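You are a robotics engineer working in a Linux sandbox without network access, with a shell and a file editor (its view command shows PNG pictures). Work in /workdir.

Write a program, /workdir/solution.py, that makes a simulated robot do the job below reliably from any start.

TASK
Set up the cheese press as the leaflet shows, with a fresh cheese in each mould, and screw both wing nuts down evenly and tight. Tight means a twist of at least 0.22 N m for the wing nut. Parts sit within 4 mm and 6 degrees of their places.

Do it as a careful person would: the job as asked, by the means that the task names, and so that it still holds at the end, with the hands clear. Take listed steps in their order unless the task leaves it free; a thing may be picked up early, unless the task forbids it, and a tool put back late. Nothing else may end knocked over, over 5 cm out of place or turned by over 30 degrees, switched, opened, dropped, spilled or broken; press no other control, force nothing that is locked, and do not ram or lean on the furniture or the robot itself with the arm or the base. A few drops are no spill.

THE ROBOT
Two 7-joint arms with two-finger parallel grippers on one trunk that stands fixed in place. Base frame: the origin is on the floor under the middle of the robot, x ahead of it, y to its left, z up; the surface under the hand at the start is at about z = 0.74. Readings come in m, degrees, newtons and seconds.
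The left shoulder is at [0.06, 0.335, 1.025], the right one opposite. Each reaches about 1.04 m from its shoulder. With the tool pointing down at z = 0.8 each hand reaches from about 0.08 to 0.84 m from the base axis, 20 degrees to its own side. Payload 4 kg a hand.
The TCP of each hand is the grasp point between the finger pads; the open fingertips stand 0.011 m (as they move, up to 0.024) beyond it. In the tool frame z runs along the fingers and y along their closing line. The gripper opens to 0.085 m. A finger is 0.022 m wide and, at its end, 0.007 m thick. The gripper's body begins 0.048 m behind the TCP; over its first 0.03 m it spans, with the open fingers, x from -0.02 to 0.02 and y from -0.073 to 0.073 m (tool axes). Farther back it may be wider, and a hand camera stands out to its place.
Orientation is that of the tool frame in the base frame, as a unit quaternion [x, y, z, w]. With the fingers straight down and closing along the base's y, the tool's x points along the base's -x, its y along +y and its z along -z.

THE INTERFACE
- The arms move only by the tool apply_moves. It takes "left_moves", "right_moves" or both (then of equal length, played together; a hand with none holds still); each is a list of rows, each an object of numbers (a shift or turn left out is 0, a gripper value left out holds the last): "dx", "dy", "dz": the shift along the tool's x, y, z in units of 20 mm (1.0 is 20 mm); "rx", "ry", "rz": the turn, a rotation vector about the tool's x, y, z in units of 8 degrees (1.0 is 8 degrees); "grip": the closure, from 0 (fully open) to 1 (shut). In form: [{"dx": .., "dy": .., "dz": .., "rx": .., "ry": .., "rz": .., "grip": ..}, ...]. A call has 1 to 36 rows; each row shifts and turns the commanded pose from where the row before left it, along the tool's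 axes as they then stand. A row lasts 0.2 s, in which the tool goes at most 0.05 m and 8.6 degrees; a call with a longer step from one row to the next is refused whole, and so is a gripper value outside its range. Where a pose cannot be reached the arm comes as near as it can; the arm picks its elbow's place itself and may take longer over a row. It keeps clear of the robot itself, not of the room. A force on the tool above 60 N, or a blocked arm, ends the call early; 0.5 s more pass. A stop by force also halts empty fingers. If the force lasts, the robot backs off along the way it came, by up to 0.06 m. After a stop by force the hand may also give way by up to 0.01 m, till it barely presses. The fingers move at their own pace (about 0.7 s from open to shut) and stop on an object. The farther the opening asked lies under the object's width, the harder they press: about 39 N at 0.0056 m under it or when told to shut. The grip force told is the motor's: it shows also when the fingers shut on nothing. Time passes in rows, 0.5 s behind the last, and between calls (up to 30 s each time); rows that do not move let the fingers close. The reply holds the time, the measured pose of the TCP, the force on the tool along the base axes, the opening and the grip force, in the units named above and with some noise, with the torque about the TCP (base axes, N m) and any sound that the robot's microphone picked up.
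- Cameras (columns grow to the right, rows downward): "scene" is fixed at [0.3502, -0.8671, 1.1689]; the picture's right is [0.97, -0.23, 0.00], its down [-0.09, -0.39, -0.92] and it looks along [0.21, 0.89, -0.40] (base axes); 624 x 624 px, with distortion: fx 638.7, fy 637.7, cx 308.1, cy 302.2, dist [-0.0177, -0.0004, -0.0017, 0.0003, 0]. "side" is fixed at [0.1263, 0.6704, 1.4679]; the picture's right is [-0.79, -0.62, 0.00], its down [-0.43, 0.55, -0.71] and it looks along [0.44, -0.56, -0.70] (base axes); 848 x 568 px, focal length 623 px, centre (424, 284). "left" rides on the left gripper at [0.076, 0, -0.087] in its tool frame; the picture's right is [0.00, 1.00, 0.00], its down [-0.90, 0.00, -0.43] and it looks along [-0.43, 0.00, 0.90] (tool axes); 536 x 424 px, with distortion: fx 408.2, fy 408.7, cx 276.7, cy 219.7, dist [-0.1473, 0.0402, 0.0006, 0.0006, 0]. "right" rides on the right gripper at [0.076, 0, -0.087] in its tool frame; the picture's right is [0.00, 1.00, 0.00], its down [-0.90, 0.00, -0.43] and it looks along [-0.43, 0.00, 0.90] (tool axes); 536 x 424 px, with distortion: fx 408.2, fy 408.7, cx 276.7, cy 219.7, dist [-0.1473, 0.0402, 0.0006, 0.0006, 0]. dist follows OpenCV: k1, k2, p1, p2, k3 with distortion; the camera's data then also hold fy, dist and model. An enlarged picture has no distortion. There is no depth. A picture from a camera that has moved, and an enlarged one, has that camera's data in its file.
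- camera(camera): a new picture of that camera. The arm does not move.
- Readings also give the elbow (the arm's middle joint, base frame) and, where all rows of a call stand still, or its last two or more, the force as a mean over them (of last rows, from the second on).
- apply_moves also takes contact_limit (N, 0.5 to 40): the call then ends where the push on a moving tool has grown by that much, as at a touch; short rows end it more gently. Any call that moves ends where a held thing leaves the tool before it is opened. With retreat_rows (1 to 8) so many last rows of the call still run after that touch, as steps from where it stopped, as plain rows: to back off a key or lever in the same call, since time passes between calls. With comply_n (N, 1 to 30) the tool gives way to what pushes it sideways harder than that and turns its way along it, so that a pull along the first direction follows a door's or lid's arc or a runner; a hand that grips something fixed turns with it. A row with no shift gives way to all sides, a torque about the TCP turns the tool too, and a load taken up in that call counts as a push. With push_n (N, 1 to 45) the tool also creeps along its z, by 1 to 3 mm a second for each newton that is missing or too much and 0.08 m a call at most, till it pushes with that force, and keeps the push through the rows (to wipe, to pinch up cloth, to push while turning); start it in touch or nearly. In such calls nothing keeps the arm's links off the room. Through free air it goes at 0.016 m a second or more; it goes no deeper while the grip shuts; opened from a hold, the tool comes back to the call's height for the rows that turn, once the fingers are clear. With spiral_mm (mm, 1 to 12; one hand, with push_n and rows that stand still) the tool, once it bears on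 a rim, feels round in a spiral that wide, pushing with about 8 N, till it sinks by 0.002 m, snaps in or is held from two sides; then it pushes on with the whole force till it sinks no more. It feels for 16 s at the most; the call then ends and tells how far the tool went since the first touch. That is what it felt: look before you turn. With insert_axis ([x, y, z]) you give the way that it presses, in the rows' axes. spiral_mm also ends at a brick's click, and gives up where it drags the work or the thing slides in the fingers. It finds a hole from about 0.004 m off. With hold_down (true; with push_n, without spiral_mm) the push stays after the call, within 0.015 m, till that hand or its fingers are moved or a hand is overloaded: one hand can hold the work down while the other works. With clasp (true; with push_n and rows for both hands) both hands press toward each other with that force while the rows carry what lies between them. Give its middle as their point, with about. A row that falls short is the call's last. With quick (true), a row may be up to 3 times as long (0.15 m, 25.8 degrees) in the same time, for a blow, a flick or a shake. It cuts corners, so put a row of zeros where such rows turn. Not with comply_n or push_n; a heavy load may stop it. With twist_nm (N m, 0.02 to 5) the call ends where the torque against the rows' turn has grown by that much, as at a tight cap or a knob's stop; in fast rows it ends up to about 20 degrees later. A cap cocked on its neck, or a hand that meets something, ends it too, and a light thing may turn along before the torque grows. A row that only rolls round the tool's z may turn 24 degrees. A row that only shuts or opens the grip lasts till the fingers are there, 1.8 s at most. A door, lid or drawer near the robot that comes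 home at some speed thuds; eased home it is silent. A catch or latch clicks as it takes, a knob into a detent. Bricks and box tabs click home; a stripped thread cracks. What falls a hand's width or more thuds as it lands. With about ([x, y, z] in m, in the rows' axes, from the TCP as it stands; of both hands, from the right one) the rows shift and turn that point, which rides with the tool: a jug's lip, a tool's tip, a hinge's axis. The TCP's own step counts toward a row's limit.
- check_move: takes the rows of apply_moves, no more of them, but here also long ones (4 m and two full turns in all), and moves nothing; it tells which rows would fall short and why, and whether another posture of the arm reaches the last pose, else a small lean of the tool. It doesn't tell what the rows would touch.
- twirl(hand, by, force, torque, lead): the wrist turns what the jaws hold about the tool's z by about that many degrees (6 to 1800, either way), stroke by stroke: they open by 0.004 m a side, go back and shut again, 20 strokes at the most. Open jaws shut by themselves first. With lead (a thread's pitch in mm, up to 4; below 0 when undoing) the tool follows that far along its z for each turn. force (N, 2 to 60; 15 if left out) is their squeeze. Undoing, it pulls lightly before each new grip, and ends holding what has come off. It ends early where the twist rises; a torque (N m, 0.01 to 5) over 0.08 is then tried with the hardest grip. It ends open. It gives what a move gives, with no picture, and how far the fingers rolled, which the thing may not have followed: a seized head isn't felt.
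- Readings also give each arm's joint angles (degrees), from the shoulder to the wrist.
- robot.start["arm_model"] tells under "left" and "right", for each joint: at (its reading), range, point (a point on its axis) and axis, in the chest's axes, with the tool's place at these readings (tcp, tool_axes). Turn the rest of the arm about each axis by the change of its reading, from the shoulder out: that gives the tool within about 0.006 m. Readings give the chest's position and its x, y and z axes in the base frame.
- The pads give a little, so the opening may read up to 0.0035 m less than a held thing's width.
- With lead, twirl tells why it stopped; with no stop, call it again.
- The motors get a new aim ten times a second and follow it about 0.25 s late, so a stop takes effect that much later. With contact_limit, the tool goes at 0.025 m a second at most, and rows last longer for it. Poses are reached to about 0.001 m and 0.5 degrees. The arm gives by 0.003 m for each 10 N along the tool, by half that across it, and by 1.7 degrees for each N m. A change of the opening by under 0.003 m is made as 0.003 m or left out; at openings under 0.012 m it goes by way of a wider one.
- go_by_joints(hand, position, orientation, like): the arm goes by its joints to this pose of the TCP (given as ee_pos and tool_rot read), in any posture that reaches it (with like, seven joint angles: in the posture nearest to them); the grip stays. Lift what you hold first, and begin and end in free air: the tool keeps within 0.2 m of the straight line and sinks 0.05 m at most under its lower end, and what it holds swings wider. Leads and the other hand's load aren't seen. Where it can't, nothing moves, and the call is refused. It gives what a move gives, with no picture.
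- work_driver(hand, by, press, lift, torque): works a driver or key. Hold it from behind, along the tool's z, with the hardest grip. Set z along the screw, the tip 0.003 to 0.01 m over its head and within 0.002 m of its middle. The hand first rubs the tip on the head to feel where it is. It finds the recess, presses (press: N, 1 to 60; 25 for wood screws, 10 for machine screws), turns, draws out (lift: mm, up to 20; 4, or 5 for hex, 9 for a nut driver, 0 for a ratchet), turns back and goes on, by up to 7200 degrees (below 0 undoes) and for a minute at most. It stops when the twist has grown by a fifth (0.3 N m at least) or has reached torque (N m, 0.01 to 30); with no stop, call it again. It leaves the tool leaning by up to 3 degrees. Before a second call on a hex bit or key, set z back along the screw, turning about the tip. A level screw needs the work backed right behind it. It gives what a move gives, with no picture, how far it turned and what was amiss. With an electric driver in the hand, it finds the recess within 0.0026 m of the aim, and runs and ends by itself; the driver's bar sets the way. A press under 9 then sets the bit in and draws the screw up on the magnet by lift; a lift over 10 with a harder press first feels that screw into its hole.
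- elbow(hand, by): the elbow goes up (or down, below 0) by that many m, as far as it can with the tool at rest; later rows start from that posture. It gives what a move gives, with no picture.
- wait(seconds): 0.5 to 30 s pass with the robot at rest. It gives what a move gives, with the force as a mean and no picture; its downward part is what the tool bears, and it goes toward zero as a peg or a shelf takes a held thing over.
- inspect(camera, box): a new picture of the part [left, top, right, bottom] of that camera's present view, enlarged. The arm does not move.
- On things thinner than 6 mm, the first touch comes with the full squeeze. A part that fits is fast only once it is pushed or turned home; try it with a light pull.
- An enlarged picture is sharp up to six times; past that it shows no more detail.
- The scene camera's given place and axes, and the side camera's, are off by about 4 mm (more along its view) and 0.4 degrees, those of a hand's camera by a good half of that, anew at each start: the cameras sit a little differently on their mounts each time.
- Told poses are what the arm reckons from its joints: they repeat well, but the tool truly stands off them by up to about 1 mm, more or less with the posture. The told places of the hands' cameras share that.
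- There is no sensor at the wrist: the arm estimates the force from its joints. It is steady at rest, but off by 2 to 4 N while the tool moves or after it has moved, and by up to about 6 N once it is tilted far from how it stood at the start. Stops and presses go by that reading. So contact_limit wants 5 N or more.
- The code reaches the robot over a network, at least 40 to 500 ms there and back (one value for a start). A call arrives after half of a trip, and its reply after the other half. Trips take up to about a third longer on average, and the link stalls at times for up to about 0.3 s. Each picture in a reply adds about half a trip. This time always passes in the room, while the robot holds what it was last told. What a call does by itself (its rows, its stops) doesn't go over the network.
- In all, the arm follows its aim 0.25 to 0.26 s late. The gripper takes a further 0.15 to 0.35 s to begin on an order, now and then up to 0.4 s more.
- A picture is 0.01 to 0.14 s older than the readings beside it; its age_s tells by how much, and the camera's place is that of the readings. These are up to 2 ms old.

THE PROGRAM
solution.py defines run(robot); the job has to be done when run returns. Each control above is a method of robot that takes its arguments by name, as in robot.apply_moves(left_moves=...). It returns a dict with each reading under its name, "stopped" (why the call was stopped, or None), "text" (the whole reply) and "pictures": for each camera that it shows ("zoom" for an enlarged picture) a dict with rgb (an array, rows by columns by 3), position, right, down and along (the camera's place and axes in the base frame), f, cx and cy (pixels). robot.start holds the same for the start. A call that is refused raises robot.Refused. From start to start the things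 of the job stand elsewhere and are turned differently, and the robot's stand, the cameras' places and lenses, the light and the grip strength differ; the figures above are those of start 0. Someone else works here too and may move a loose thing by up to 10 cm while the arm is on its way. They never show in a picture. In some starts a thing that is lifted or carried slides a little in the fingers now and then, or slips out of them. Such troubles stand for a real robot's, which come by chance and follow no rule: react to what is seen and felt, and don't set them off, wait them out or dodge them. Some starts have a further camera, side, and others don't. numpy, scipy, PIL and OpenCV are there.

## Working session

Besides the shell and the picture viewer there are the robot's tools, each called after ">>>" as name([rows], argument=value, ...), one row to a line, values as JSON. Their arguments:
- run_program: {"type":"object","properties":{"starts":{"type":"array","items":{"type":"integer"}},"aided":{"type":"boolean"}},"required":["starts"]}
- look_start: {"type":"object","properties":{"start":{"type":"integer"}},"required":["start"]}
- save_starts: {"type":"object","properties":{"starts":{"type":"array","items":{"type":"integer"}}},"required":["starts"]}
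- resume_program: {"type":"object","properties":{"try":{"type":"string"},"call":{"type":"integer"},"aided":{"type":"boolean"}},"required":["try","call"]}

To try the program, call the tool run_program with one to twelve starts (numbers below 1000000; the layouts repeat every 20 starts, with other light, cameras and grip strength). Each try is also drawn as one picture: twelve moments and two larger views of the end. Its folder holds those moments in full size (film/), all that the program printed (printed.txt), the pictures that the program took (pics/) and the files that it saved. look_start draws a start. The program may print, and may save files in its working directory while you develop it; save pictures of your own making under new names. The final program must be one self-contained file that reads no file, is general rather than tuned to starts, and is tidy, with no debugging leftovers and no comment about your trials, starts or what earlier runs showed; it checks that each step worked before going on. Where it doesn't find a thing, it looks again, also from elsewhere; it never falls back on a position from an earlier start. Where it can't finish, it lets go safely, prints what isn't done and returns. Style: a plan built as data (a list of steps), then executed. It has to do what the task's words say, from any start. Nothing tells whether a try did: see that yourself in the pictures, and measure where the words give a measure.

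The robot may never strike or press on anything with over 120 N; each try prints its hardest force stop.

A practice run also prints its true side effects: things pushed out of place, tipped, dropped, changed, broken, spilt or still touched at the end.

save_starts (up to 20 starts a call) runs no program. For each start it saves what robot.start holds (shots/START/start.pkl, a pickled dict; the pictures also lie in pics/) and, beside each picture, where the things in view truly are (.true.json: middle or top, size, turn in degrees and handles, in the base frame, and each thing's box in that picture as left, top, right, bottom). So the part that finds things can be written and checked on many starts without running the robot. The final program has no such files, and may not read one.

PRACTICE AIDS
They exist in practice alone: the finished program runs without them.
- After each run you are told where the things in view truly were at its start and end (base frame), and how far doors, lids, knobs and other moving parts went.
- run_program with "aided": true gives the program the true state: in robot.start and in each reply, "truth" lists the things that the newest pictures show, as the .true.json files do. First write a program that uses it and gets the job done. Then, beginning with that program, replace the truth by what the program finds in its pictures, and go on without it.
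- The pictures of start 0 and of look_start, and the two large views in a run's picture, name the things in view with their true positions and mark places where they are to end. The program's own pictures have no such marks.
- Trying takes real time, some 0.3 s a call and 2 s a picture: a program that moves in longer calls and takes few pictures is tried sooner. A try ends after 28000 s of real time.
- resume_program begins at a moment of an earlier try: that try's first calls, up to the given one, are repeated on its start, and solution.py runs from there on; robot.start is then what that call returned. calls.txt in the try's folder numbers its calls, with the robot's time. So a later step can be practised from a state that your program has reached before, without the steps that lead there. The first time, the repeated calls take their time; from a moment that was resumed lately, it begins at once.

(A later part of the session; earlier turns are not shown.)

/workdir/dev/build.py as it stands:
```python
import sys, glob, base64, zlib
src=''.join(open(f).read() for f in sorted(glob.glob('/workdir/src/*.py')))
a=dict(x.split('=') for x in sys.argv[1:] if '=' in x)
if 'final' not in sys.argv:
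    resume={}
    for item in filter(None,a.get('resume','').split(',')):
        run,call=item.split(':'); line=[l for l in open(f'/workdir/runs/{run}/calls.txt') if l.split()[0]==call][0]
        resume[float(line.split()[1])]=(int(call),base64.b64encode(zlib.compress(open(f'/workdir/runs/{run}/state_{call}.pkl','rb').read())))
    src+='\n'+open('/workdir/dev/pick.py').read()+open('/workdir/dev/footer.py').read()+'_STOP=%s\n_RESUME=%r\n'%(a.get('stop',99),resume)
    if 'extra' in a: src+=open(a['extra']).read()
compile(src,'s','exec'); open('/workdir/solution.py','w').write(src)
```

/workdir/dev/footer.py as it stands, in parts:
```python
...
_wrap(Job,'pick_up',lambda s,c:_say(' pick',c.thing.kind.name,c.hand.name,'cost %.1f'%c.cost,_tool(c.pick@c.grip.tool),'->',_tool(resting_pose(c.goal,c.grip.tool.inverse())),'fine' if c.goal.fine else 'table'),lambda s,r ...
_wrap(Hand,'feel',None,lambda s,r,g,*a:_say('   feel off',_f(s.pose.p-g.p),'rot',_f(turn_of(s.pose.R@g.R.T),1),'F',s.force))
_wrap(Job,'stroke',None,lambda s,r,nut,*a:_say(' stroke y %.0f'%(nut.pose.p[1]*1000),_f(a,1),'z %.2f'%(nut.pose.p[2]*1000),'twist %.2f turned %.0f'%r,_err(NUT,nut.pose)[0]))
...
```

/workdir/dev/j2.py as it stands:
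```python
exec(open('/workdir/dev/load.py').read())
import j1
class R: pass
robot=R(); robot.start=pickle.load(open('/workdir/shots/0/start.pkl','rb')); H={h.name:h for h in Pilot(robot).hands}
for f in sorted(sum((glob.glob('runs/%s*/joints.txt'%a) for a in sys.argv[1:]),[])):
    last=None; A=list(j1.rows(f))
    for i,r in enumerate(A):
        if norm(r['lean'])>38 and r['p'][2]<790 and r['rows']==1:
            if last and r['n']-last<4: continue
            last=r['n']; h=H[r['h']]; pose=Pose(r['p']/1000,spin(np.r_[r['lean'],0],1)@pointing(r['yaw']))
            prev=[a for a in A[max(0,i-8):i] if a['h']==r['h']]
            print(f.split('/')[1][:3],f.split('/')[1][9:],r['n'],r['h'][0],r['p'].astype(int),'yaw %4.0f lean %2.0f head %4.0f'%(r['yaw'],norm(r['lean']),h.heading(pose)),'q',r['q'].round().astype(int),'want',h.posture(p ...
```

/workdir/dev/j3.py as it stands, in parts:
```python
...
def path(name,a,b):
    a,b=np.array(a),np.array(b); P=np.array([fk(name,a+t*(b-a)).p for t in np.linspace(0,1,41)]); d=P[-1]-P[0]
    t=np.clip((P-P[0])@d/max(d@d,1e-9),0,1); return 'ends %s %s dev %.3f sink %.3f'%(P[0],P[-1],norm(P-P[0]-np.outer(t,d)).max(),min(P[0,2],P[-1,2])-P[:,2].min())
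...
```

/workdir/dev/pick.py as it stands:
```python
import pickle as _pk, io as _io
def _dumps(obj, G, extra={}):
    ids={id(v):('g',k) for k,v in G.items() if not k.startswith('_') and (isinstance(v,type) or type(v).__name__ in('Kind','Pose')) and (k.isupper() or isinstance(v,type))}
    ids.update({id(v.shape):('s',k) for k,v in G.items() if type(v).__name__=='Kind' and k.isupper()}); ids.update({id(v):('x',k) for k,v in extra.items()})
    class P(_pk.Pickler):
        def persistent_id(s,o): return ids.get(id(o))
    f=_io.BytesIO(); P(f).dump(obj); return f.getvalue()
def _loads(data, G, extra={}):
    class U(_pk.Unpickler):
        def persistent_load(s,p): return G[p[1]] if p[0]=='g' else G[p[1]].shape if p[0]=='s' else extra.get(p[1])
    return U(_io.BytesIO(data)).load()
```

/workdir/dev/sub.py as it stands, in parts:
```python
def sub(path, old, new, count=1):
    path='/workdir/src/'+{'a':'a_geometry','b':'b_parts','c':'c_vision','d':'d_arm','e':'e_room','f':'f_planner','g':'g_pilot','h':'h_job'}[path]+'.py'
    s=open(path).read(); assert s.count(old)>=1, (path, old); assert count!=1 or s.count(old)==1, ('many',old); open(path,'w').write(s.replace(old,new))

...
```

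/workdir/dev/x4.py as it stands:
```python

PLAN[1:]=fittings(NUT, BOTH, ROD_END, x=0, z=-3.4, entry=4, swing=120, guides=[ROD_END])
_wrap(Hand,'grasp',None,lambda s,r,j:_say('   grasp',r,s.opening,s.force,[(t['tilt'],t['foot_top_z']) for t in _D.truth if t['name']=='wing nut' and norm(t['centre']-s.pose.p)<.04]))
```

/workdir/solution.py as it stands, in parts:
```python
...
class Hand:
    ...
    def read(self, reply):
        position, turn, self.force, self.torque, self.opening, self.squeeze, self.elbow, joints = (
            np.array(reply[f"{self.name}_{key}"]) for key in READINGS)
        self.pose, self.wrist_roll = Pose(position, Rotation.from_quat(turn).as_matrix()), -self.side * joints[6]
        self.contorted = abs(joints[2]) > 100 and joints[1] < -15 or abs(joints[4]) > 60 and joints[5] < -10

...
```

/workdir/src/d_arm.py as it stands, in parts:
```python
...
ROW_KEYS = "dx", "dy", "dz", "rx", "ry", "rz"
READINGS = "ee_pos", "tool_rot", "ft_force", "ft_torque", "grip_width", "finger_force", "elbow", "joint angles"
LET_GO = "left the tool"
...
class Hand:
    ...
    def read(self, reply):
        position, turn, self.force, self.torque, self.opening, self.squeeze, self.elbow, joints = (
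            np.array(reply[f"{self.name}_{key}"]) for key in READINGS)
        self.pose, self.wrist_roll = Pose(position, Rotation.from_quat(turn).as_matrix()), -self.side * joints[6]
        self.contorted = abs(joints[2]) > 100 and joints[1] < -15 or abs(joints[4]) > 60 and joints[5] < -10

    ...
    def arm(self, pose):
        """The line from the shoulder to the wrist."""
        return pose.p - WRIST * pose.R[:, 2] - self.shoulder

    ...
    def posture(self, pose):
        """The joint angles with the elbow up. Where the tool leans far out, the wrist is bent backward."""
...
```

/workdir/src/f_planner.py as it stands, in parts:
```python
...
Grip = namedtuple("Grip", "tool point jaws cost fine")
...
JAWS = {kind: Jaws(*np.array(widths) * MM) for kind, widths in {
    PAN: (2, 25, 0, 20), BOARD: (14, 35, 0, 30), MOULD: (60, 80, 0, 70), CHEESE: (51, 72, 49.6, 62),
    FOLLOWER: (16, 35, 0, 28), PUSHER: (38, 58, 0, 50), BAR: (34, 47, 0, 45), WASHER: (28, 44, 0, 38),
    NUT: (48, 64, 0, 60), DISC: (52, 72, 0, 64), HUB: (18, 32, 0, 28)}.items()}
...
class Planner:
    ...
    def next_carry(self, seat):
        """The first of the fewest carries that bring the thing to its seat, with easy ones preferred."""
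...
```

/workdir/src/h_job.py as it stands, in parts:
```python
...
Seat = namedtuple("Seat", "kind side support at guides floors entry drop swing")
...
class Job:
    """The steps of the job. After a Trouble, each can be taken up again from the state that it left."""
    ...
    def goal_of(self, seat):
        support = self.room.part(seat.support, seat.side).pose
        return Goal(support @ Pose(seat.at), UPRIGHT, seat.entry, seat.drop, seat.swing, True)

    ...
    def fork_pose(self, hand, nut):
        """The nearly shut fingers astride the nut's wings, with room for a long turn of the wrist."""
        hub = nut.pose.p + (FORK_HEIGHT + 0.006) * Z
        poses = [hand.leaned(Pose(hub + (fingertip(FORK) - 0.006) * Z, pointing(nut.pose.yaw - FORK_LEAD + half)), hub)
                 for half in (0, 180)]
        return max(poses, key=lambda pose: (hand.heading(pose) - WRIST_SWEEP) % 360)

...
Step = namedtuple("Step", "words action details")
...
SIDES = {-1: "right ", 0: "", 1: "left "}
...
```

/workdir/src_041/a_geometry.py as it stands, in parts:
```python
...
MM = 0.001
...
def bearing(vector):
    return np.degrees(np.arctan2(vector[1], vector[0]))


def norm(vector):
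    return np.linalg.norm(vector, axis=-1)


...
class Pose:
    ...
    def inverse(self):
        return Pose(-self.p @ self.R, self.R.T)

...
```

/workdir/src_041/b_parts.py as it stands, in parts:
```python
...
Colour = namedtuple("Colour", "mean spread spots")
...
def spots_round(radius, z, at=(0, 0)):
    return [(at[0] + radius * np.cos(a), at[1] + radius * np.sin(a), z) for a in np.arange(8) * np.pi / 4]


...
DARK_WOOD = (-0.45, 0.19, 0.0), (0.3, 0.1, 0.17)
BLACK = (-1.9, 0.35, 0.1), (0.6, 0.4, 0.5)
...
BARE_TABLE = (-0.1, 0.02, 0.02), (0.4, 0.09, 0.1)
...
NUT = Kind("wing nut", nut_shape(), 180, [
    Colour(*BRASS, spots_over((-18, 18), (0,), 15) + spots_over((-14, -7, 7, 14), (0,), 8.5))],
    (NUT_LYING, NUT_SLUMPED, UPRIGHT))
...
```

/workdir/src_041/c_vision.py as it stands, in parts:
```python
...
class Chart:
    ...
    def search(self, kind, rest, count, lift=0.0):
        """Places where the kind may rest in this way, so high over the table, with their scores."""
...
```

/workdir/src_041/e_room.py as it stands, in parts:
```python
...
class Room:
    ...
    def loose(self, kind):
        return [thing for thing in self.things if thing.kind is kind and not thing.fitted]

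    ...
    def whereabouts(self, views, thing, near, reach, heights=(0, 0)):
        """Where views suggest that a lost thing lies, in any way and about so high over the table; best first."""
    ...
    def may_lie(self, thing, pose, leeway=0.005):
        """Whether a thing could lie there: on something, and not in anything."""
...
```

```bash
cd /workdir; cp -r src src_042; python dev/build.py final; awk 'length>120{print FILENAME":"FNR": "length}' src/*.py; python -m pyflakes solution.py 2>&1 | head; python - <<'E'
import re,collections
s=open('/workdir/solution.py').read()
c=collections.Counter(re.findall(r'[A-Za-z_]\w*',s))
names=set(re.findall(r'def (\w+)',s))|set(re.findall(r'\b([A-Z][A-Z_]+)\b',s))|set(re.findall(r'class (\w+)',s))|set(re.findall(r'self\.(\w+)',s))
print([n for n in names if c[n]==1])
E
cat src/a_geometry.py
```

```text
src/b_parts.py:124: 122
src/c_vision.py:294: 121
src/d_arm.py:92: 123
src/d_arm.py:208: 121
src/e_room.py:161: 124
src/f_planner.py:51: 131
src/f_planner.py:205: 121
src/g_pilot.py:157: 122
src/g_pilot.py:245: 124
src/h_job.py:37: 124
src/h_job.py:108: 121
src/h_job.py:232: 123
src/h_job.py:324: 122
python3.13: No module named pyflakes
['BORDER_REPLICATE', '__call__', 'TM_CCORR', 'INTER_LINEAR', 'force', 'BORDER_CONSTANT', 'TCP', '__matmul__']
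"""Sets up the cheese press: finds every part with the hand cameras, stacks the parts in the
leaflet's order and screws both wing nuts down in turns until they are tight.

Lengths are in metres and angles in degrees, except in the part models, which are in millimetres.
"""
import contextlib
import itertools
from collections import namedtuple

import cv2
import numpy as np
from scipy.spatial.transform import Rotation

MM = 0.001
TABLE = 0.74
X, Y, Z = np.eye(3)


class Trouble(Exception):
    """A step did not work out; it may be tried again."""


class GiveUp(Exception):
    """The job cannot go on."""


# ------------------------------------------------------------------------------------ geometry

def spin(axis, degrees):
    return cv2.Rodrigues(np.radians(degrees) * np.asarray(axis, float))[0]


def turn_of(matrix):
    """The rotation vector of a matrix, in degrees."""
    return np.degrees(Rotation.from_matrix(matrix).as_rotvec())


def wrap(angle, period=360.0):
    return (angle + period / 2) % period - period / 2


def bearing(vector):
    return np.degrees(np.arctan2(vector[1], vector[0]))


def norm(vector):
    return np.linalg.norm(vector, axis=-1)


def unit(vector):
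    return vector / np.maximum(norm(vector), 1e-12)[..., None]


def level(vector):
    return np.array([vector[0], vector[1], 0.0])


class Pose:
    """A frame: its origin p and its axes, the columns of R."""

    def __init__(self, p=(0, 0, 0), R=np.eye(3)):
        self.p, self.R = np.array(p, float), R

    @staticmethod
    def flat(x, y, z, yaw=0.0):
        return Pose((x, y, z), spin(Z, yaw))

    def __matmul__(self, other):
        return Pose(self(other.p), self.R @ other.R)

    def __call__(self, points):
        return points @ self.R.T + self.p

    def local(self, points):
        return (points - self.p) @ self.R

    def inverse(self):
        return Pose(-self.p @ self.R, self.R.T)

    def shifted(self, shift):
        return Pose(self.p + shift, self.R)

    def turned(self, vector, about=None):
        """Turned by a rotation vector in degrees, about its origin or another point."""
        R = spin(vector, 1.0)
        about = self.p if about is None else about
        return Pose(about + R @ (self.p - about), R @ self.R)

    @property
    def yaw(self):
        return bearing(self.R[:, 0])

    @property
    def tilt(self):
        return np.degrees(np.arccos(np.clip(self.R[2, 2], -1, 1)))


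class Prism:
    """A convex outline drawn out along z."""

    def __init__(self, outline, low, high, pose):
        sides = np.roll(outline, -1, 0) - outline
        normals = unit(np.c_[sides[:, 1], -sides[:, 0]])
        normals *= np.sign(((outline - outline.mean(0)) * normals).sum(1))[:, None]
        self.normals = np.vstack([np.c_[normals, np.zeros(len(normals))], Z, -Z])
        self.offsets = np.r_[(normals * outline).sum(1), high, -low]
        self.pose = pose

    def distance(self, points):
        return (self.pose.local(points) @ self.normals.T - self.offsets).max(1)

    def chord(self, points, eye):
        """The share of each line from a point to the eye that runs inside."""
        points, eye = self.pose.local(points), self.pose.local(eye)
        rate = (eye - points) @ self.normals.T
        rate[np.abs(rate) < 1e-12] = 1e-12
        cut = (self.offsets - points @ self.normals.T) / rate
        enter = np.where(rate < 0, cut, 0).max(1).clip(0)
        return (np.where(rate > 0, cut, 1).min(1) - enter).clip(0)


class Drum:
    """An upright cylinder, hollow if it has a bore."""

    def __init__(self, centre, radius, low, high, bore):
        self.centre, self.radius, self.low, self.high, self.bore = centre, radius, low, high, bore

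    def distance(self, points):
        radii, heights = norm(points[:, :2] - self.centre), points[:, 2]
        return np.max([radii - self.radius, (self.bore or -1) - radii, self.low - heights, heights - self.high], 0)

    def chord(self, points, eye):
        ray = eye - points
        rise = np.where(np.abs(ray[:, 2]) < 1e-12, 1e-12, ray[:, 2])
        ends = np.sort((np.array([self.low, self.high]) - points[:, 2:]) / rise[:, None], 1).clip(0, 1)
        start, run = points[:, :2] - self.centre, ray[:, :2]
        square = (run ** 2).sum(1) + 1e-16
        middle = -(start * run).sum(1) / square

        def inside(radius):
            half = np.sqrt((middle ** 2 - ((start ** 2).sum(1) - radius ** 2) / square).clip(0))
            return (np.minimum(middle + half, ends[:, 1]) - np.maximum(middle - half, ends[:, 0])).clip(0)

        return inside(self.radius) - inside(self.bore)


def rectangle(length, width, at=(0, 0)):
    return np.array([(-1, -1), (1, -1), (1, 1), (-1, 1)]) * (length / 2, width / 2) + at


class Shape:
    """A model in millimetres: edges to look for, solids that hide edges, and points to keep clear of."""

    def __init__(self, spacing):
        self.spacing = spacing
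        self.edges = np.zeros((0, 7))
        self.skin, self.bounds = np.zeros((0, 3)), None
        self.middle = self.size = None
        self.walls, self.solids, self.holes = [], [], []

    def add_edges(self, points, tangents, weight):
        if weight:
            rows = np.c_[points * MM, np.broadcast_to(tangents, points.shape), np.full(len(points), weight)]
            self.edges = np.vstack([self.edges, rows])

    def line(self, start, end, weight=1.0, pose=Pose()):
        start, end = pose(np.array(start, float)), pose(np.array(end, float))
        count = max(1, round(norm(end - start) / self.spacing))
        self.add_edges(start + (end - start) * ((np.arange(count) + 0.5) / count)[:, None], unit(end - start), weight)
        return self

    def loop(self, outline, z, weight=1.0, pose=Pose()):
        for a, b in zip(outline, np.roll(outline, -1, 0)):
            self.line((*a, z), (*b, z), weight, pose)
        return self

    def ring(self, radius, z, weight=1.0, at=(0, 0)):
        angle = np.linspace(0, 2 * np.pi, max(16, round(2 * np.pi * radius / self.spacing)), endpoint=False)
        c, s = np.cos(angle), np.sin(angle)
        self.add_edges(np.c_[at[0] + radius * c, at[1] + radius * s, z + 0 * c], np.c_[-s, c, 0 * c], weight)
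        return self

    def prism(self, outline, low, high, top=1.0, foot=0.4, pose=Pose()):
        outline = np.array(outline, float)
        self.solids.append(Prism(outline * MM, low * MM, high * MM, Pose(pose.p * MM, pose.R)))
        self.loop(outline, high, top, pose).loop(outline, low, foot, pose)
        for corner in outline:
            self.line((*corner, low), (*corner, high), min(top, foot), pose)
        rim = np.vstack([np.linspace(a, b, int(norm(b - a) / 5) + 1, endpoint=False)
                         for a, b in zip(outline, np.roll(outline, -1, 0))])
        grid = np.mgrid[rim[:, 0].min():rim[:, 0].max():7, rim[:, 1].min():rim[:, 1].max():7].reshape(2, -1).T
        face = [q for q in grid if cv2.pointPolygonTest(outline.astype(np.float32), tuple(q), False) > 0]
        self.add_skin(rim, low, high, face, pose)
        return self

    def block(self, length, width, low, high, weight=1.0, at=(0, 0)):
        """A wooden block with its edges chamfered by 2 mm."""
        self.prism(rectangle(length, width, at), low + 2, high - 2, top=weight, foot=weight / 2)
        return self.prism(rectangle(length - 4, width - 4, at), high - 2, high, top=weight / 2, foot=0)

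    def drum(self, radius, low, high, top=1.0, foot=0.4, side=0.7, bore=0.0, at=(0, 0)):
        self.solids.append(Drum(np.array(at) * MM, radius * MM, low * MM, high * MM, bore * MM))
        self.ring(radius, high, top, at).ring(radius, low, foot, at)
        if side:
            count = max(1, round((high - low) / self.spacing))
            heights = low + (high - low) * (np.arange(count) + 0.5) / count
            self.walls.append((np.array(at) * MM, radius * MM, heights * MM, side))
        circles = []
        for r in np.arange(radius, bore, -6):
            angle = np.linspace(0, 2 * np.pi, int(r * 1.4) + 4, endpoint=False)
            circles.append(np.c_[np.cos(angle), np.sin(angle)] * r + at)
        self.add_skin(circles[0], low, high, np.vstack(circles), Pose())
        return self

    def hole(self, radius, top, at):
        self.holes.append(Drum(np.array(at) * MM, radius * MM, -1, 1, 0))
        return self.ring(radius, top, 1.0, at)

    def add_skin(self, rim, low, high, face, pose):
        layers = [np.c_[rim, np.full(len(rim), z)] for z in np.linspace(low, high, int((high - low) / 12) + 2)]
        layers.append(np.c_[np.reshape(face, (-1, 2)), np.full(len(face), high)])
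        self.skin = np.vstack([self.skin, pose(np.vstack(layers)) * MM])
        self.bounds = np.array([self.skin.min(0), self.skin.max(0)])
        self.middle, self.size = self.bounds.mean(0), np.ptp(self.bounds, axis=0)

    def outline(self, eye):
        """Points, tangents and weights of the edges, with the round walls' outlines as seen from eye."""
        rows = [self.edges]
        for centre, radius, heights, weight in self.walls:
            distance = norm(eye[:2] - centre)
            if distance > 1.5 * radius:
                for sign in (-1, 1):
                    angle = np.radians(bearing(eye[:2] - centre)) + sign * np.arccos(radius / distance)
                    x, y = centre + radius * np.array([np.cos(angle), np.sin(angle)])
                    rows.append(np.array([(x, y, z, 0, 0, 1, weight) for z in heights]))
        rows = np.vstack(rows)
        return rows[:, :3], rows[:, 3:6], rows[:, 6]

    def may_hide(self, points, eye):
        """Whether the box round the shape meets the box round the lines of sight, up to the shape's top."""
        if not len(self.skin):
            return bool(self.solids)
        low, high = self.bounds
        tops = points + (eye - points) * ((high[2] - points[:, 2:]) / (eye[2] - points[:, 2:])).clip(0, 1)
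        ends = np.vstack([points, tops if eye[2] > high[2] else eye])
        return (ends.min(0) < high).all() and (ends.max(0) > low).all()

    def distance(self, points):
        """How far the nearest of the points is from the shape, below 0 if it is inside."""
        gaps = np.min([solid.distance(points) for solid in self.solids], 0)
        return np.max([gaps] + [-hole.distance(points) for hole in self.holes], 0).min()

    def depth_inside(self, points, eye):
        """How far the line of sight from each point runs through this shape."""
        return sum(solid.chord(points, eye) for solid in self.solids) * norm(eye - points)
```

```bash
cd /workdir; for x in b_parts:124 c_vision:294 d_arm:92 d_arm:208 e_room:161 f_planner:51 f_planner:205 g_pilot:157 g_pilot:245 h_job:37 h_job:108 h_job:232 h_job:324; do f=${x%:*}; n=${x#*:}; sed -n "$((n-1)),$((n+1))p" src/$f.py; echo ..; done; grep -n "\.force" dev/footer.py dev/x4.py | cut -c1-80
```

```text
PUSHER = Kind("pusher block", Shape(2).drum(19, 0, 30, bore=9.5).ring(9.5, 30), 0, [
    Colour(*DARK_WOOD, spots_round(14, 30)), Colour(*BLACK, spots_round(3, 30)), Colour(*BARE_TABLE, spots_round(34, 0))],
    tilts=(30, 60, 90))
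..
                        for z in np.unique(heights))
            tones = [self.gather(image, turn(spots), np.full((len(spots), 1), 1 / len(spots))) for image, spots in tints]
            score = edges * np.prod(np.add(tones, 0.02), 0) ** (1 / len(tones))
..
            rolls, wrist = wrap(rolls + 180), -wrist
        return np.array([-self.side * bearing(arm), shoulder, 0, elbow, self.side * rolls[0], wrist, self.side * rolls[1]])

..
        with contextlib.suppress(self.robot.Refused):
            self.read(self.robot.go_by_joints(hand=self.name, position=easy.p.tolist(), like=self.posture(easy).tolist(),
                                              orientation=Rotation.from_matrix(easy.R).as_quat().tolist()))
..
                   for rest in (*kind.rests, *kind.tumbles) for lift in (lifts[:1] if rest is ON_POST else lifts)
                   for score, guess in chart.search(kind, rest, count, lift) if score and self.may_lie(thing, guess, 0.011)]
        finds = []
..
        tool = Pose(np.array([0, y, 0.4]) * MM - R @ (edge * PAD_HALF, 0, fingertip(JAWS[NUT].width)), R)
        yield Grip(rest.inverse() @ tool, 0.015 * Z, JAWS[NUT], 0.7 * (slant < 40) + 0.01 * (50 - slant) + 0.3 * (side < 0), False)

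..
                if carry.cost < limit:
                    return carry._replace(cost=carry.cost + 10 * (not carry.goal.fine) + 10 * bool(carry.goal.rest.tilt))
                if rest is None:
..
        view.screens, options = view.screens[:1], []
        for pose, shift, swing, play, merit in [(tool @ held, 0.002, 1.5, usual, 1.08), (tool @ held, 0.008, 12, slid, 1),
                                                (taken.shifted(0.003 * down), 0.008, 12, slid, 1)]:
..
            part.pose = None
        finds = [find for find in room.whereabouts(views, room.base, before.p, 0.15) if find.merit > 0.36 and not find.awry]
        for part, seat in seats.items():
..
        """The next carry toward the seat: of a part that is in the way, or else of the one that is easiest."""
        carries = [self.planner(thing).next_carry(self.goal_of(seat)) for thing in self.room.loose(seat.kind) if thing.pose]
        if not any(carries):
..
    def lower(self, hand, goal):
        """Feels the part down into place, and sees on the way that it has not caught on an edge; gives the last view."""
        kind, rest = hand.load.thing.kind, resting_pose(goal, hand.load.pose)
..
        """Drives the nut round by at most so many degrees; gives the twist that stopped it (or 0) and the turn."""
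        hand = min(self.hands, key=lambda hand: max(0.68, norm(hand.arm(self.fork_pose(hand, nut)))) + 0.001 * hand.parked)
        self.pilot.travel(hand, self.fork_pose(hand, nut).shifted(0.024 * Z), FORK)
..
    return [Step(f"fit the {SIDES[side]}{kind.name}", Job.fit_part, [
        Seat(kind, side, support, (side * x * MM, 0, z * MM), guides or [support], floors, entry * MM, drop * MM, swing)])
        for side in sides]
..
dev/footer.py:54:_wrap(Hand,'feel',None,lambda s,r,g,*a:_say('   feel off',_f(s.
dev/x4.py:3:_wrap(Hand,'grasp',None,lambda s,r,j:_say('   grasp',r,s.opening,s.f
```

```bash
cd /workdir; cat > /tmp/ed.py <<'E'
import sys; sys.path.insert(0,'/workdir/dev')
from sub import *
sub('b','''    Colour(*DARK_WOOD, spots_round(14, 30)), Colour(*BLACK, spots_round(3, 30)), Colour(*BARE_TABLE, spots_round(34, 0))],
    tilts=(30, 60, 90))''','''    Colour(*DARK_WOOD, spots_round(14, 30)), Colour(*BLACK, spots_round(3, 30)),
    Colour(*BARE_TABLE, spots_round(34, 0))], tilts=(30, 60, 90))''')
sub('c','''np.full((len(spots), 1), 1 / len(spots))) for image, spots in tints]''','''np.full((len(spots), 1), 1 / len(spots)))
                     for image, spots in tints]''')
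sub('d','''        return np.array([-self.side * bearing(arm), shoulder, 0, elbow, self.side * rolls[0], wrist, self.side * rolls[1]])''',
'''        swing, forearm_roll, tool_roll = self.side * np.r_[-bearing(arm), rolls]
        return np.array([swing, shoulder, 0, elbow, forearm_roll, wrist, tool_roll])''')
sub('d','''            self.read(self.robot.go_by_joints(hand=self.name, position=easy.p.tolist(), like=self.posture(easy).tolist(),
                                              orientation=Rotation.from_matrix(easy.R).as_quat().tolist()))''',
'''            self.read(self.robot.go_by_joints(
                hand=self.name, position=easy.p.tolist(), orientation=Rotation.from_matrix(easy.R).as_quat().tolist(),
                like=self.posture(easy).tolist()))''')
sub('d','''"ee_pos", "tool_rot", "ft_force", "ft_torque"''','''"ee_pos", "tool_rot", "ft_torque"''')
sub('d','''position, turn, self.force, self.torque''','''position, turn, self.torque''')
sub('e','''chart.search(kind, rest, count, lift) if score and self.may_lie(thing, guess, 0.011)]''','''chart.search(kind, rest, count, lift)
                   if score and self.may_lie(thing, guess, 0.011)]''')
sub('f','''        yield Grip(rest.inverse() @ tool, 0.015 * Z, JAWS[NUT], 0.7 * (slant < 40) + 0.01 * (50 - slant) + 0.3 * (side < 0), False)''',
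'''        cost = 0.7 * (slant < 40) + 0.01 * (50 - slant) + 0.3 * (side < 0)
        yield Grip(rest.inverse() @ tool, 0.015 * Z, JAWS[NUT], cost, False)''')
sub('f','''                    return carry._replace(cost=carry.cost + 10 * (not carry.goal.fine) + 10 * bool(carry.goal.rest.tilt))''',
'''                    relays = (not carry.goal.fine) + bool(carry.goal.rest.tilt)
                    return carry._replace(cost=carry.cost + 10 * relays)''')
sub('g','''        for pose, shift, swing, play, merit in [(tool @ held, 0.002, 1.5, usual, 1.08), (tool @ held, 0.008, 12, slid, 1),
''','''        for pose, shift, swing, play, merit in [(tool @ held, 0.002, 1.5, usual, 1.08),
                                                (tool @ held, 0.008, 12, slid, 1),
''')
sub('g','''room.whereabouts(views, room.base, before.p, 0.15) if find.merit''','''room.whereabouts(views, room.base, before.p, 0.15)
                 if find.merit''')
sub('h','''.next_carry(self.goal_of(seat)) for thing in self.room.loose(seat.kind) if thing.pose]''','''.next_carry(self.goal_of(seat))
                   for thing in self.room.loose(seat.kind) if thing.pose]''')
sub('h','''Feels the part down into place, and sees on the way that it has not caught on an edge; gives the last view.''','''Feels the part down into place and sees that it does not catch on an edge; gives the last view.''')
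sub('h','''        hand = min(self.hands, key=lambda hand: max(0.68, norm(hand.arm(self.fork_pose(hand, nut)))) + 0.001 * hand.parked)
''','''        reach = {hand: norm(hand.arm(self.fork_pose(hand, nut))) for hand in self.hands}
        hand = min(self.hands, key=lambda hand: max(0.68, reach[hand]) + 0.001 * hand.parked)
''')
sub('h','''    return [Step(f"fit the {SIDES[side]}{kind.name}", Job.fit_part, [
        Seat(kind, side, support, (side * x * MM, 0, z * MM), guides or [support], floors, entry * MM, drop * MM, swing)])
        for side in sides]''','''    guides = guides or [support]
    seats = [Seat(kind, side, support, (side * x * MM, 0, z * MM), guides, floors, entry * MM, drop * MM, swing)
             for side in sides]
    return [Step(f"fit the {SIDES[seat.side]}{kind.name}", Job.fit_part, [seat]) for seat in seats]''')
E
python /tmp/ed.py; sed -i "s/'F',s.force))/'F',np.array(_D.reply[s.name+'_ft_force'])))/" dev/footer.py; sed -i 's/s.opening,s.force,/s.opening,/' dev/x4.py; grep -n "force" dev/footer.py | cut -c1-200 | tail -1; awk 'length>120{print FILENAME":"FNR": "length}' src/*.py; python dev/p1.py 3 8 | cut -c1-420; python dev/j2.py 042 | head -3 | cut -c1-160; cat src/c_vision.py
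```

```text
54:_wrap(Hand,'feel',None,lambda s,r,g,*a:_say('   feel off',_f(s.pose.p-g.p),'rot',_f(turn_of(s.pose.R@g.R.T),1),'F',np.array(_D.reply[s.name+'_ft_force'])))
3 4s panL:0.3^138(22) boaL:0.1^17(12) mouL:0.1^36(17) mouL:0.8/10^72(24) cheL:0.3^13(16) cheL:1.0/10^8(18) folL:0.0^15(18) folL:0.0^10(15) pusR:0.1^5(19) pusL:0.4^2(16) croR:1.6/20^15(23) wasR:0.5^7(13) wasL:1.3/10^6(19) nutR~:0.9/50^89(22) nutR:0.1^3(13) nutR~:0.9/50^92(20) nutL:0.3^2(28)
8 8s panL:0.4^141(22) boaR:0.0^126(21) mouL:0.8^29(20) mouL:0.7/10^72(25) cheL:0.5^9(17) cheL:1.0/10^21(21) folL:0.2^10(18) folL:0.2^15(11) pusR:0.0^9(15) pusR:0.0^5(17) croR:0.7^12(14) wasR:0.5^10(14) wasR:0.7^2(18) nutR~:1.4/40^11(18) nutR:0.1^4(14) nutR~:2.1^2(14) nutL~:2.6^0(15) nutL:0.1^0(21)
042 61 40 r [ 603 -299  767] yaw  150 lean 61 head  -59 q [ 48  64  26 123 -53 -44 -20] want [ 61 122 -58 -63  -2] sw -23 elbow [ 319  -52 1204] minz 1030
042 61 72 r [ 577 -298  765] yaw  149 lean 61 head  -63 q [ 46  63  20 126 -55 -50 -20] want [ 62 125 -59 -65  -7] sw -17 elbow [ 326  -62 1212] minz 1210
042 68 46 r [ 380 -288  764] yaw  133 lean 40 head  -35 q [ -9  52   6 103 -28  64 -12] want [ 52 103 -24  62 -16] sw -3 elbow [ 386 -389 1284] minz 1284


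# -------------------------------------------------------------------------------------- vision

Fit = namedtuple("Fit", "pose quality seen doubt")


def freedom(shifts=(), turns=(), lever=(0, 0, 0)):
    """The ways a pose may be off, each at its full range: shifts, and turns about a point lever behind it."""
    rows = [(*shift, 0, 0, 0) for shift in shifts] + [(*np.cross(np.radians(turn), lever), *turn) for turn in turns]
    return np.array(rows, float)


def displaced(pose, twist):
    return pose.turned(twist[3:]).shifted(twist[:3])


def motions(free, levers):
    return free[:, None, :3] + np.cross(np.radians(free[:, None, 3:]), levers)


def doubt_of(shape, pose, free, firmness):
    """How far the shape's edges may be off, in the mean."""
    moves = motions(free, shape.edges[:, :3] @ pose.R.T)
    metric = np.einsum("inc,jnc->ij", moves, moves) / moves.shape[1]
    return np.sqrt(np.trace(np.linalg.solve(firmness + 3 * np.eye(len(free)), metric)))


def sample(image, pixels):
    shape = pixels.shape[:-1]
    pixels = pixels.astype(np.float32).reshape(shape[0], -1, 2)
    values = cv2.remap(image, pixels, None, cv2.INTER_LINEAR, borderMode=cv2.BORDER_REPLICATE)
    return values.reshape(shape + image.shape[2:])


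def edge_field(image, floor):
    """Each pixel's edge as a vector at twice the angle of its normal, near unit length where it is clear."""
    dx, dy = (cv2.Sobel(image, -1, *order) / 8 for order in ((1, 0), (0, 1)))
    xx, yy, xy = (dx * dx).sum(2), (dy * dy).sum(2), (dx * dy).sum(2)
    return np.dstack([xx - yy, 2 * xy]) / (xx + yy + floor ** 2)[..., None]


def doubled(normals):
    return np.c_[normals[:, 0] ** 2 - normals[:, 1] ** 2, 2 * normals[:, 0] * normals[:, 1]]


def camera_pose(picture):
    u, _, v = np.linalg.svd(np.c_[picture["right"], picture["down"], picture["along"]])
    return Pose(picture["position"], u @ v)


class Sight:
    """What the camera of a picture can see from a pose; screens are the (shape, pose) pairs in its way."""

    def __init__(self, picture, camera, screens=()):
        self.camera, self.screens = camera, list(screens)
        self.focal = np.array([picture["f"], picture.get("fy", picture["f"])])
        self.centre = np.array([picture["cx"], picture["cy"]]) - 0.5
        self.lens = picture.get("dist", np.zeros(5))
        self.size = np.array(picture["rgb"].shape[1::-1])

    def project(self, points):
        local = self.camera.local(points)
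        flat = (local[..., :2] / np.maximum(local[..., 2:], 0.01)).clip(-1.3, 1.3)
        x, y = flat[..., 0], flat[..., 1]
        square = x * x + y * y
        k1, k2, p1, p2, k3 = self.lens
        bent = flat * (1 + square * (k1 + square * (k2 + square * k3)))[..., None]
        bent += np.stack([2 * p1 * x * y + p2 * (square + 2 * x * x), p1 * (square + 2 * y * y) + 2 * p2 * x * y], -1)
        return bent * self.focal + self.centre

    def framed(self, pixels, margin=4):
        return ((pixels > margin) & (pixels < self.size - 1 - margin)).all(-1)

    def shows(self, points, screens=()):
        shown = self.framed(self.project(points))
        for shape, pose in [*self.screens, *screens]:
            if not shown.any():
                break
            ends, eye = pose.local(points[shown]), pose.local(self.camera.p)
            if shape.may_hide(ends, eye):
                shown[shown] = shape.depth_inside(ends, eye) < 0.0008
        return shown


class View(Sight):
    """A sight with its picture."""

    def __init__(self, picture, camera, screens=()):
        super().__init__(picture, camera, screens)
        self.rgb = cv2.GaussianBlur(picture["rgb"].astype(np.float32), (0, 0), 0.8)
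        self.image = np.log(self.rgb + 40)
        self.floor = max(0.02, 3 * np.median(norm(cv2.Sobel(self.image, -1, 1, 0) / 8)))
        self.field = edge_field(self.image, 1.5 * self.floor)

    def colours(self):
        """The picture in the terms of a Colour: the many brown pixels give the table's own."""
        logs = np.log(self.rgb + 8)
        colours = np.dstack([logs.mean(2), -np.diff(logs, axis=2)])
        brown = ((colours > (3.9, 0.08, 0.12)) & (colours < (5.4, 0.38, 0.55))).all(2)
        return colours - (np.median(colours[brown], 0) if brown.any() else 0)


def likeness(colours, colour):
    """From 0 to 1, how well colours match, allowing for the darker, warmer light in the shade."""
    off, shade = (colours - colour.mean) / colour.spread, np.array([-0.25, 0.1, 0.12]) / colour.spread
    distance = (off ** 2).sum(-1) - (off @ shade) ** 2 / (1 + shade @ shade)
    return (1 + distance / 6) ** -3.0


class Trace:
    """The visible edges of a posed shape in one view, and how they move in it with the pose."""

    def __init__(self, view, shape, pose, free, screens):
        points, tangents, weights = shape.outline(pose.local(view.camera.p))
        points, tangents = pose(points), tangents @ pose.R.T
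        shown = view.shows(points, [(shape, pose), *screens])
        self.view, self.points, self.tangents, self.weights = view, points[shown], tangents[shown], weights[shown]
        self.origin, self.free = pose, free
        self.slack = np.hypot(0.7, 0.00025 * view.focal[0] / max(norm(view.camera.p - pose.p), 0.08))
        self.place(pose)

    def place(self, pose):
        move = pose @ self.origin.inverse()
        points, project = move(self.points), self.view.project
        self.pixels = project(points)
        self.along = unit(project(points + self.tangents @ move.R.T * 1e-4) - self.pixels)
        self.normals = self.along[:, ::-1] * (1, -1)
        self.flow = (project(points + 0.01 * motions(self.free, points - pose.p)) - self.pixels) / 0.01
        self.slopes = (self.flow * self.normals).sum(2).T

    def firmness(self, shares=1.0):
        return (self.slopes.T * self.weights * shares) @ self.slopes / (3 * self.slack ** 2)

    def vote(self, steps, blur):
        """For each trial step in the free ways, the weight of the edges that land on an edge of the picture."""
        field = cv2.GaussianBlur(self.view.field, (0, 0), blur)
        keep = slice(None, None, len(self.weights) // 250 + 1)
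        pixels = self.pixels[keep] + np.tensordot(steps, self.flow[:, keep], 1)
        return (sample(field, pixels) * doubled(self.normals[keep])).sum(2) @ self.weights[keep] * keep.step

    def match(self, window):
        """The distance in pixels from each edge to the nearest clear one in the picture, and how clear that is."""
        offsets = np.arange(-2 * window - 1, 2 * window + 1.1, 0.5)
        across = self.pixels[:, None] + offsets[:, None] * self.normals[:, None]
        profile = sum(sample(self.view.image, across + t * self.along[:, None]) for t in (-2, -1, 0, 1, 2)) / 5
        step = norm(profile[:, 2:] - profile[:, :-2])
        left, middle, right = step[:, :-2], step[:, 1:-1], step[:, 2:]
        clear = middle ** 2 / (middle ** 2 + self.view.floor ** 2) * ((middle >= left) & (middle > right))
        clear *= np.sqrt(middle / (middle.max(1, keepdims=True) + 1e-9))
        best = (clear * np.exp(-0.5 * (offsets[2:-2] / window) ** 2)).argmax(1)
        at = np.arange(len(best)), best
        fraction = (left[at] - right[at]) / np.minimum(left[at] - 2 * middle[at] + right[at], -1e-9) / 2
        return offsets[2:-2][best] + 0.5 * fraction.clip(-1, 1), clear[at]


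def trial_steps(slopes, weights):
    """A grid over the free ways, dense where they move the edges much, and its spacing in pixels."""
    strengths, ways = np.linalg.eigh((slopes.T * weights) @ slopes / weights.sum())
    spans, spacing = np.sqrt(strengths.clip(0)), 1.0
    while np.prod(2 * np.round(spans / spacing) + 1) > 4000:
        spacing *= 1.2
    counts = np.round(spans / spacing).astype(int)
    axes = [np.arange(-n, n + 1) / max(n, 1) for n in counts]
    return np.stack(np.meshgrid(*axes), -1).reshape(-1, len(axes)) @ ways.T, spacing


def settle(views, shape, guess, free, screens, step, window):
    """Draws the shape's edges onto the pictures' edges, from the guess moved by step."""
    traces = [Trace(view, shape, displaced(guess, step @ free), free, screens) for view in views]
    traces = [trace for trace in traces if len(trace.weights)]
    if not traces:
        return Fit(guess, 0.0, 0.0, np.inf)
    for narrowing in (1.0, 0.7, 0.5, 0.3, 0.0, 0.0, 0.0):
        firmness, pull, hits = 0.0, -3.0 * step, 0.0
        for trace in traces:
            trace.place(displaced(guess, step @ free))
            width = max(trace.slack, narrowing * window)
            gaps, clear = trace.match(width + 0.5)
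            shares = clear / (1 + (gaps / width / 1.5) ** 2) ** 2
            firmness += trace.firmness(shares)
            pull += (trace.slopes.T * trace.weights * shares) @ gaps / (3 * trace.slack ** 2)
            hits += (trace.weights * clear) @ np.exp(-0.5 * (gaps / trace.slack) ** 2)
        step = step + np.linalg.solve(firmness + 3 * np.eye(len(free)), pull)
    seen = sum(trace.weights.sum() for trace in traces)
    return Fit(displaced(guess, step @ free), hits / (seen + 3), seen / shape.edges[:, 6].sum(),
               doubt_of(shape, guess, free, firmness))


def fit(views, shape, guess, free, screens=()):
    """The pose near the guess at which the shape's edges best match the views."""
    traces = [Trace(view, shape, guess, free, screens) for view in views]
    traces = [trace for trace in traces if len(trace.weights) > 5]
    if not traces:
        return Fit(guess, 0.0, 0.0, np.inf)
    steps, spacing = trial_steps(np.vstack([t.slopes for t in traces]), np.hstack([t.weights for t in traces]))
    votes = sum(trace.vote(steps, 0.6 * spacing) for trace in traces)
    views = [trace.view for trace in traces]
    fits = [settle(views, shape, guess, free, screens, 0 * steps[0], 3.0)]
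    for _ in range(3):
        step = steps[votes.argmax()]
        fits.append(settle(views, shape, guess, free, screens, step, 1.5 * spacing + 1))
        votes[np.abs((steps - step) @ traces[0].slopes.T).mean(1) < spacing + 1] = -np.inf
    return max(fits, key=lambda found: found.quality)


def on_table(kind, rest, shift, turn):
    """The freedom of a part that rests on something level."""
    return freedom([shift * X, shift * Y], [turn * Z] if kind.period or rest.tilt else [])


def anyhow(kind, pose, shift, turn):
    """The freedom of a part that lies on anything and at any tilt."""
    axes = pose.R.T[:3 if kind.period else 2]
    return freedom(shift * np.eye(3), turn * axes, -pose.R @ kind.shape.middle)


class Chart:
    """Pictures from above, redrawn on level planes, in which parts are searched all over."""

    CELL = 0.0025

    def __init__(self, views, low, high):
        self.views, self.low = views, np.array(low)
        axes = [np.arange(a, b, self.CELL) for a, b in zip(low, high)]
        self.grid = np.stack(np.meshgrid(*axes), -1)
        self.layers, self.planes = [], {}
        for view in views:
            u, v = np.meshgrid(*(np.arange(0, n, 4) for n in view.size))
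            rays = np.dstack([(np.dstack([u, v]) - view.centre) / view.focal, np.ones(u.shape)]).reshape(-1, 3)
            ends = view.camera(rays * 0.25)
            free = view.shows(ends).reshape(u.shape) | ~view.framed(view.project(ends)).reshape(u.shape)
            free = cv2.resize(cv2.erode(free.astype(np.float32), np.ones((5, 5))), tuple(map(int, view.size)))
            self.layers.append(np.dstack([cv2.GaussianBlur(view.image, (0, 0), 0.6), view.colours(), free]))

    def plane(self, z):
        """The edge field, the colours and what is seen at all, for things at height z."""
        if z not in self.planes:
            points = np.dstack([self.grid, np.full(self.grid.shape[:2], TABLE + z)])
            total = np.zeros(self.grid.shape[:2] + (6,), np.float32)
            for view, layer in zip(self.views, self.layers):
                pixels = view.project(points)
                inside = view.framed(pixels)
                if inside.any():
                    box = np.ix_(*(np.flatnonzero(inside.any(axis)) for axis in (1, 0)))
                    drawn = np.dstack([sample(part.copy(), pixels[box]) for part in (layer[..., :3], layer[..., 3:])])
                    weight = inside[box] * drawn[..., 6] / (0.1 + norm((pixels[box] - view.centre) / view.focal) ** 2)
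                    field = edge_field(drawn[..., :3].copy(), 2.2 * view.floor)
                    total[box] += np.dstack([field, drawn[..., 3:6], np.ones(weight.shape)]) * weight[..., None]
            mean = total[..., :5] / np.maximum(total[..., 5:], 1e-6)
            self.planes[z] = cv2.GaussianBlur(mean[..., :2], (0, 0), 0.7), mean[..., 2:], total[..., 5] > 0.1
        return self.planes[z]

    def gather(self, image, points, values):
        """At each cell, the sum over the points of their values times the image at their offset."""
        cells = np.round(points[:, :2] / self.CELL).astype(int)
        reach = np.abs(cells).max(0)
        stamp = np.zeros((2 * reach[1] + 1, 2 * reach[0] + 1, values.shape[1]), np.float32)
        np.add.at(stamp, tuple((cells + reach).T[::-1]), values)
        padded = cv2.copyMakeBorder(image, *map(int, reach[[1, 1, 0, 0]]), cv2.BORDER_CONSTANT)
        return cv2.matchTemplate(padded, stamp, cv2.TM_CCORR)

    def tints(self, kind, rest, raised):
        """The spots of a part's colours, each with the likeness to that colour at their height."""
        patches = [(colour, raised(np.array(colour.spots) * MM)) for colour in kind.colours]
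        if rest in kind.tumbles:
            skin = raised(kind.shape.skin)
            patches = [(kind.colours[0], skin[skin[:, 2] >= np.quantile(skin[:, 2], 0.8)])]
        for colour, spots in patches[:1] if raised.p[2] > rest.p[2] else patches:
            _, colours, known = self.plane(np.round(spots[:, 2].mean() / 0.004) * 0.004)
            yield (likeness(colours, colour) * known).astype(np.float32), spots

    def search(self, kind, rest, count, lift=0.0):
        """Places where the kind may rest in this way, so high over the table, with their scores."""
        tints = list(self.tints(kind, rest, rest.shifted(lift * Z)))
        rest = rest.shifted(lift * Z)
        points, tangents, weights = kind.shape.outline(rest.local(Z))
        shown = kind.shape.depth_inside(points, rest.local(Z)) < 0.0008
        points, tangents = rest(points), tangents @ rest.R.T
        shown &= (np.abs(tangents[:, 2]) < 0.6) & (weights >= 0.5) & (points[:, 2] < lift + 0.07)
        points, tangents, weights = points[shown], tangents[shown], weights[shown] / weights[shown].sum()
        heights = np.round(points[:, 2] / 0.004) * 0.004
        radius = norm(points[:, :2]).max()
        period = 360 if rest.tilt else kind.period
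        yaws = np.arange(0, period, np.degrees(2.4 * self.CELL / radius)) if period else [0.0]
        if kind is LEAFLET:
            yaws = np.arange(-120, -59, 2.0)
        best, best_yaw = np.zeros(self.grid.shape[:2]), np.zeros(self.grid.shape[:2])
        for yaw in yaws:
            turn = Pose(R=spin(Z, yaw))
            stamps = -doubled(unit(turn(tangents)[:, :2])) * weights[:, None]
            edges = sum(self.gather(self.plane(z)[0], turn(points[heights == z]), stamps[heights == z])
                        for z in np.unique(heights))
            tones = [self.gather(image, turn(spots), np.full((len(spots), 1), 1 / len(spots)))
                     for image, spots in tints]
            score = edges * np.prod(np.add(tones, 0.02), 0) ** (1 / len(tones))
            best_yaw[score > best] = yaw
            best = np.maximum(best, score)
        found = []
        for _ in range(count):
            cell = np.unravel_index(best.argmax(), best.shape)
            found.append((best[cell], Pose.flat(*self.grid[cell], TABLE, best_yaw[cell]) @ rest))
            best[norm(self.grid - self.grid[cell]) < min(radius, 0.03)] = 0
        return found
```

```bash
cd /workdir; rm -rf src_042; cp -r src src_043; python dev/build.py
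```

```text
(no output)
```

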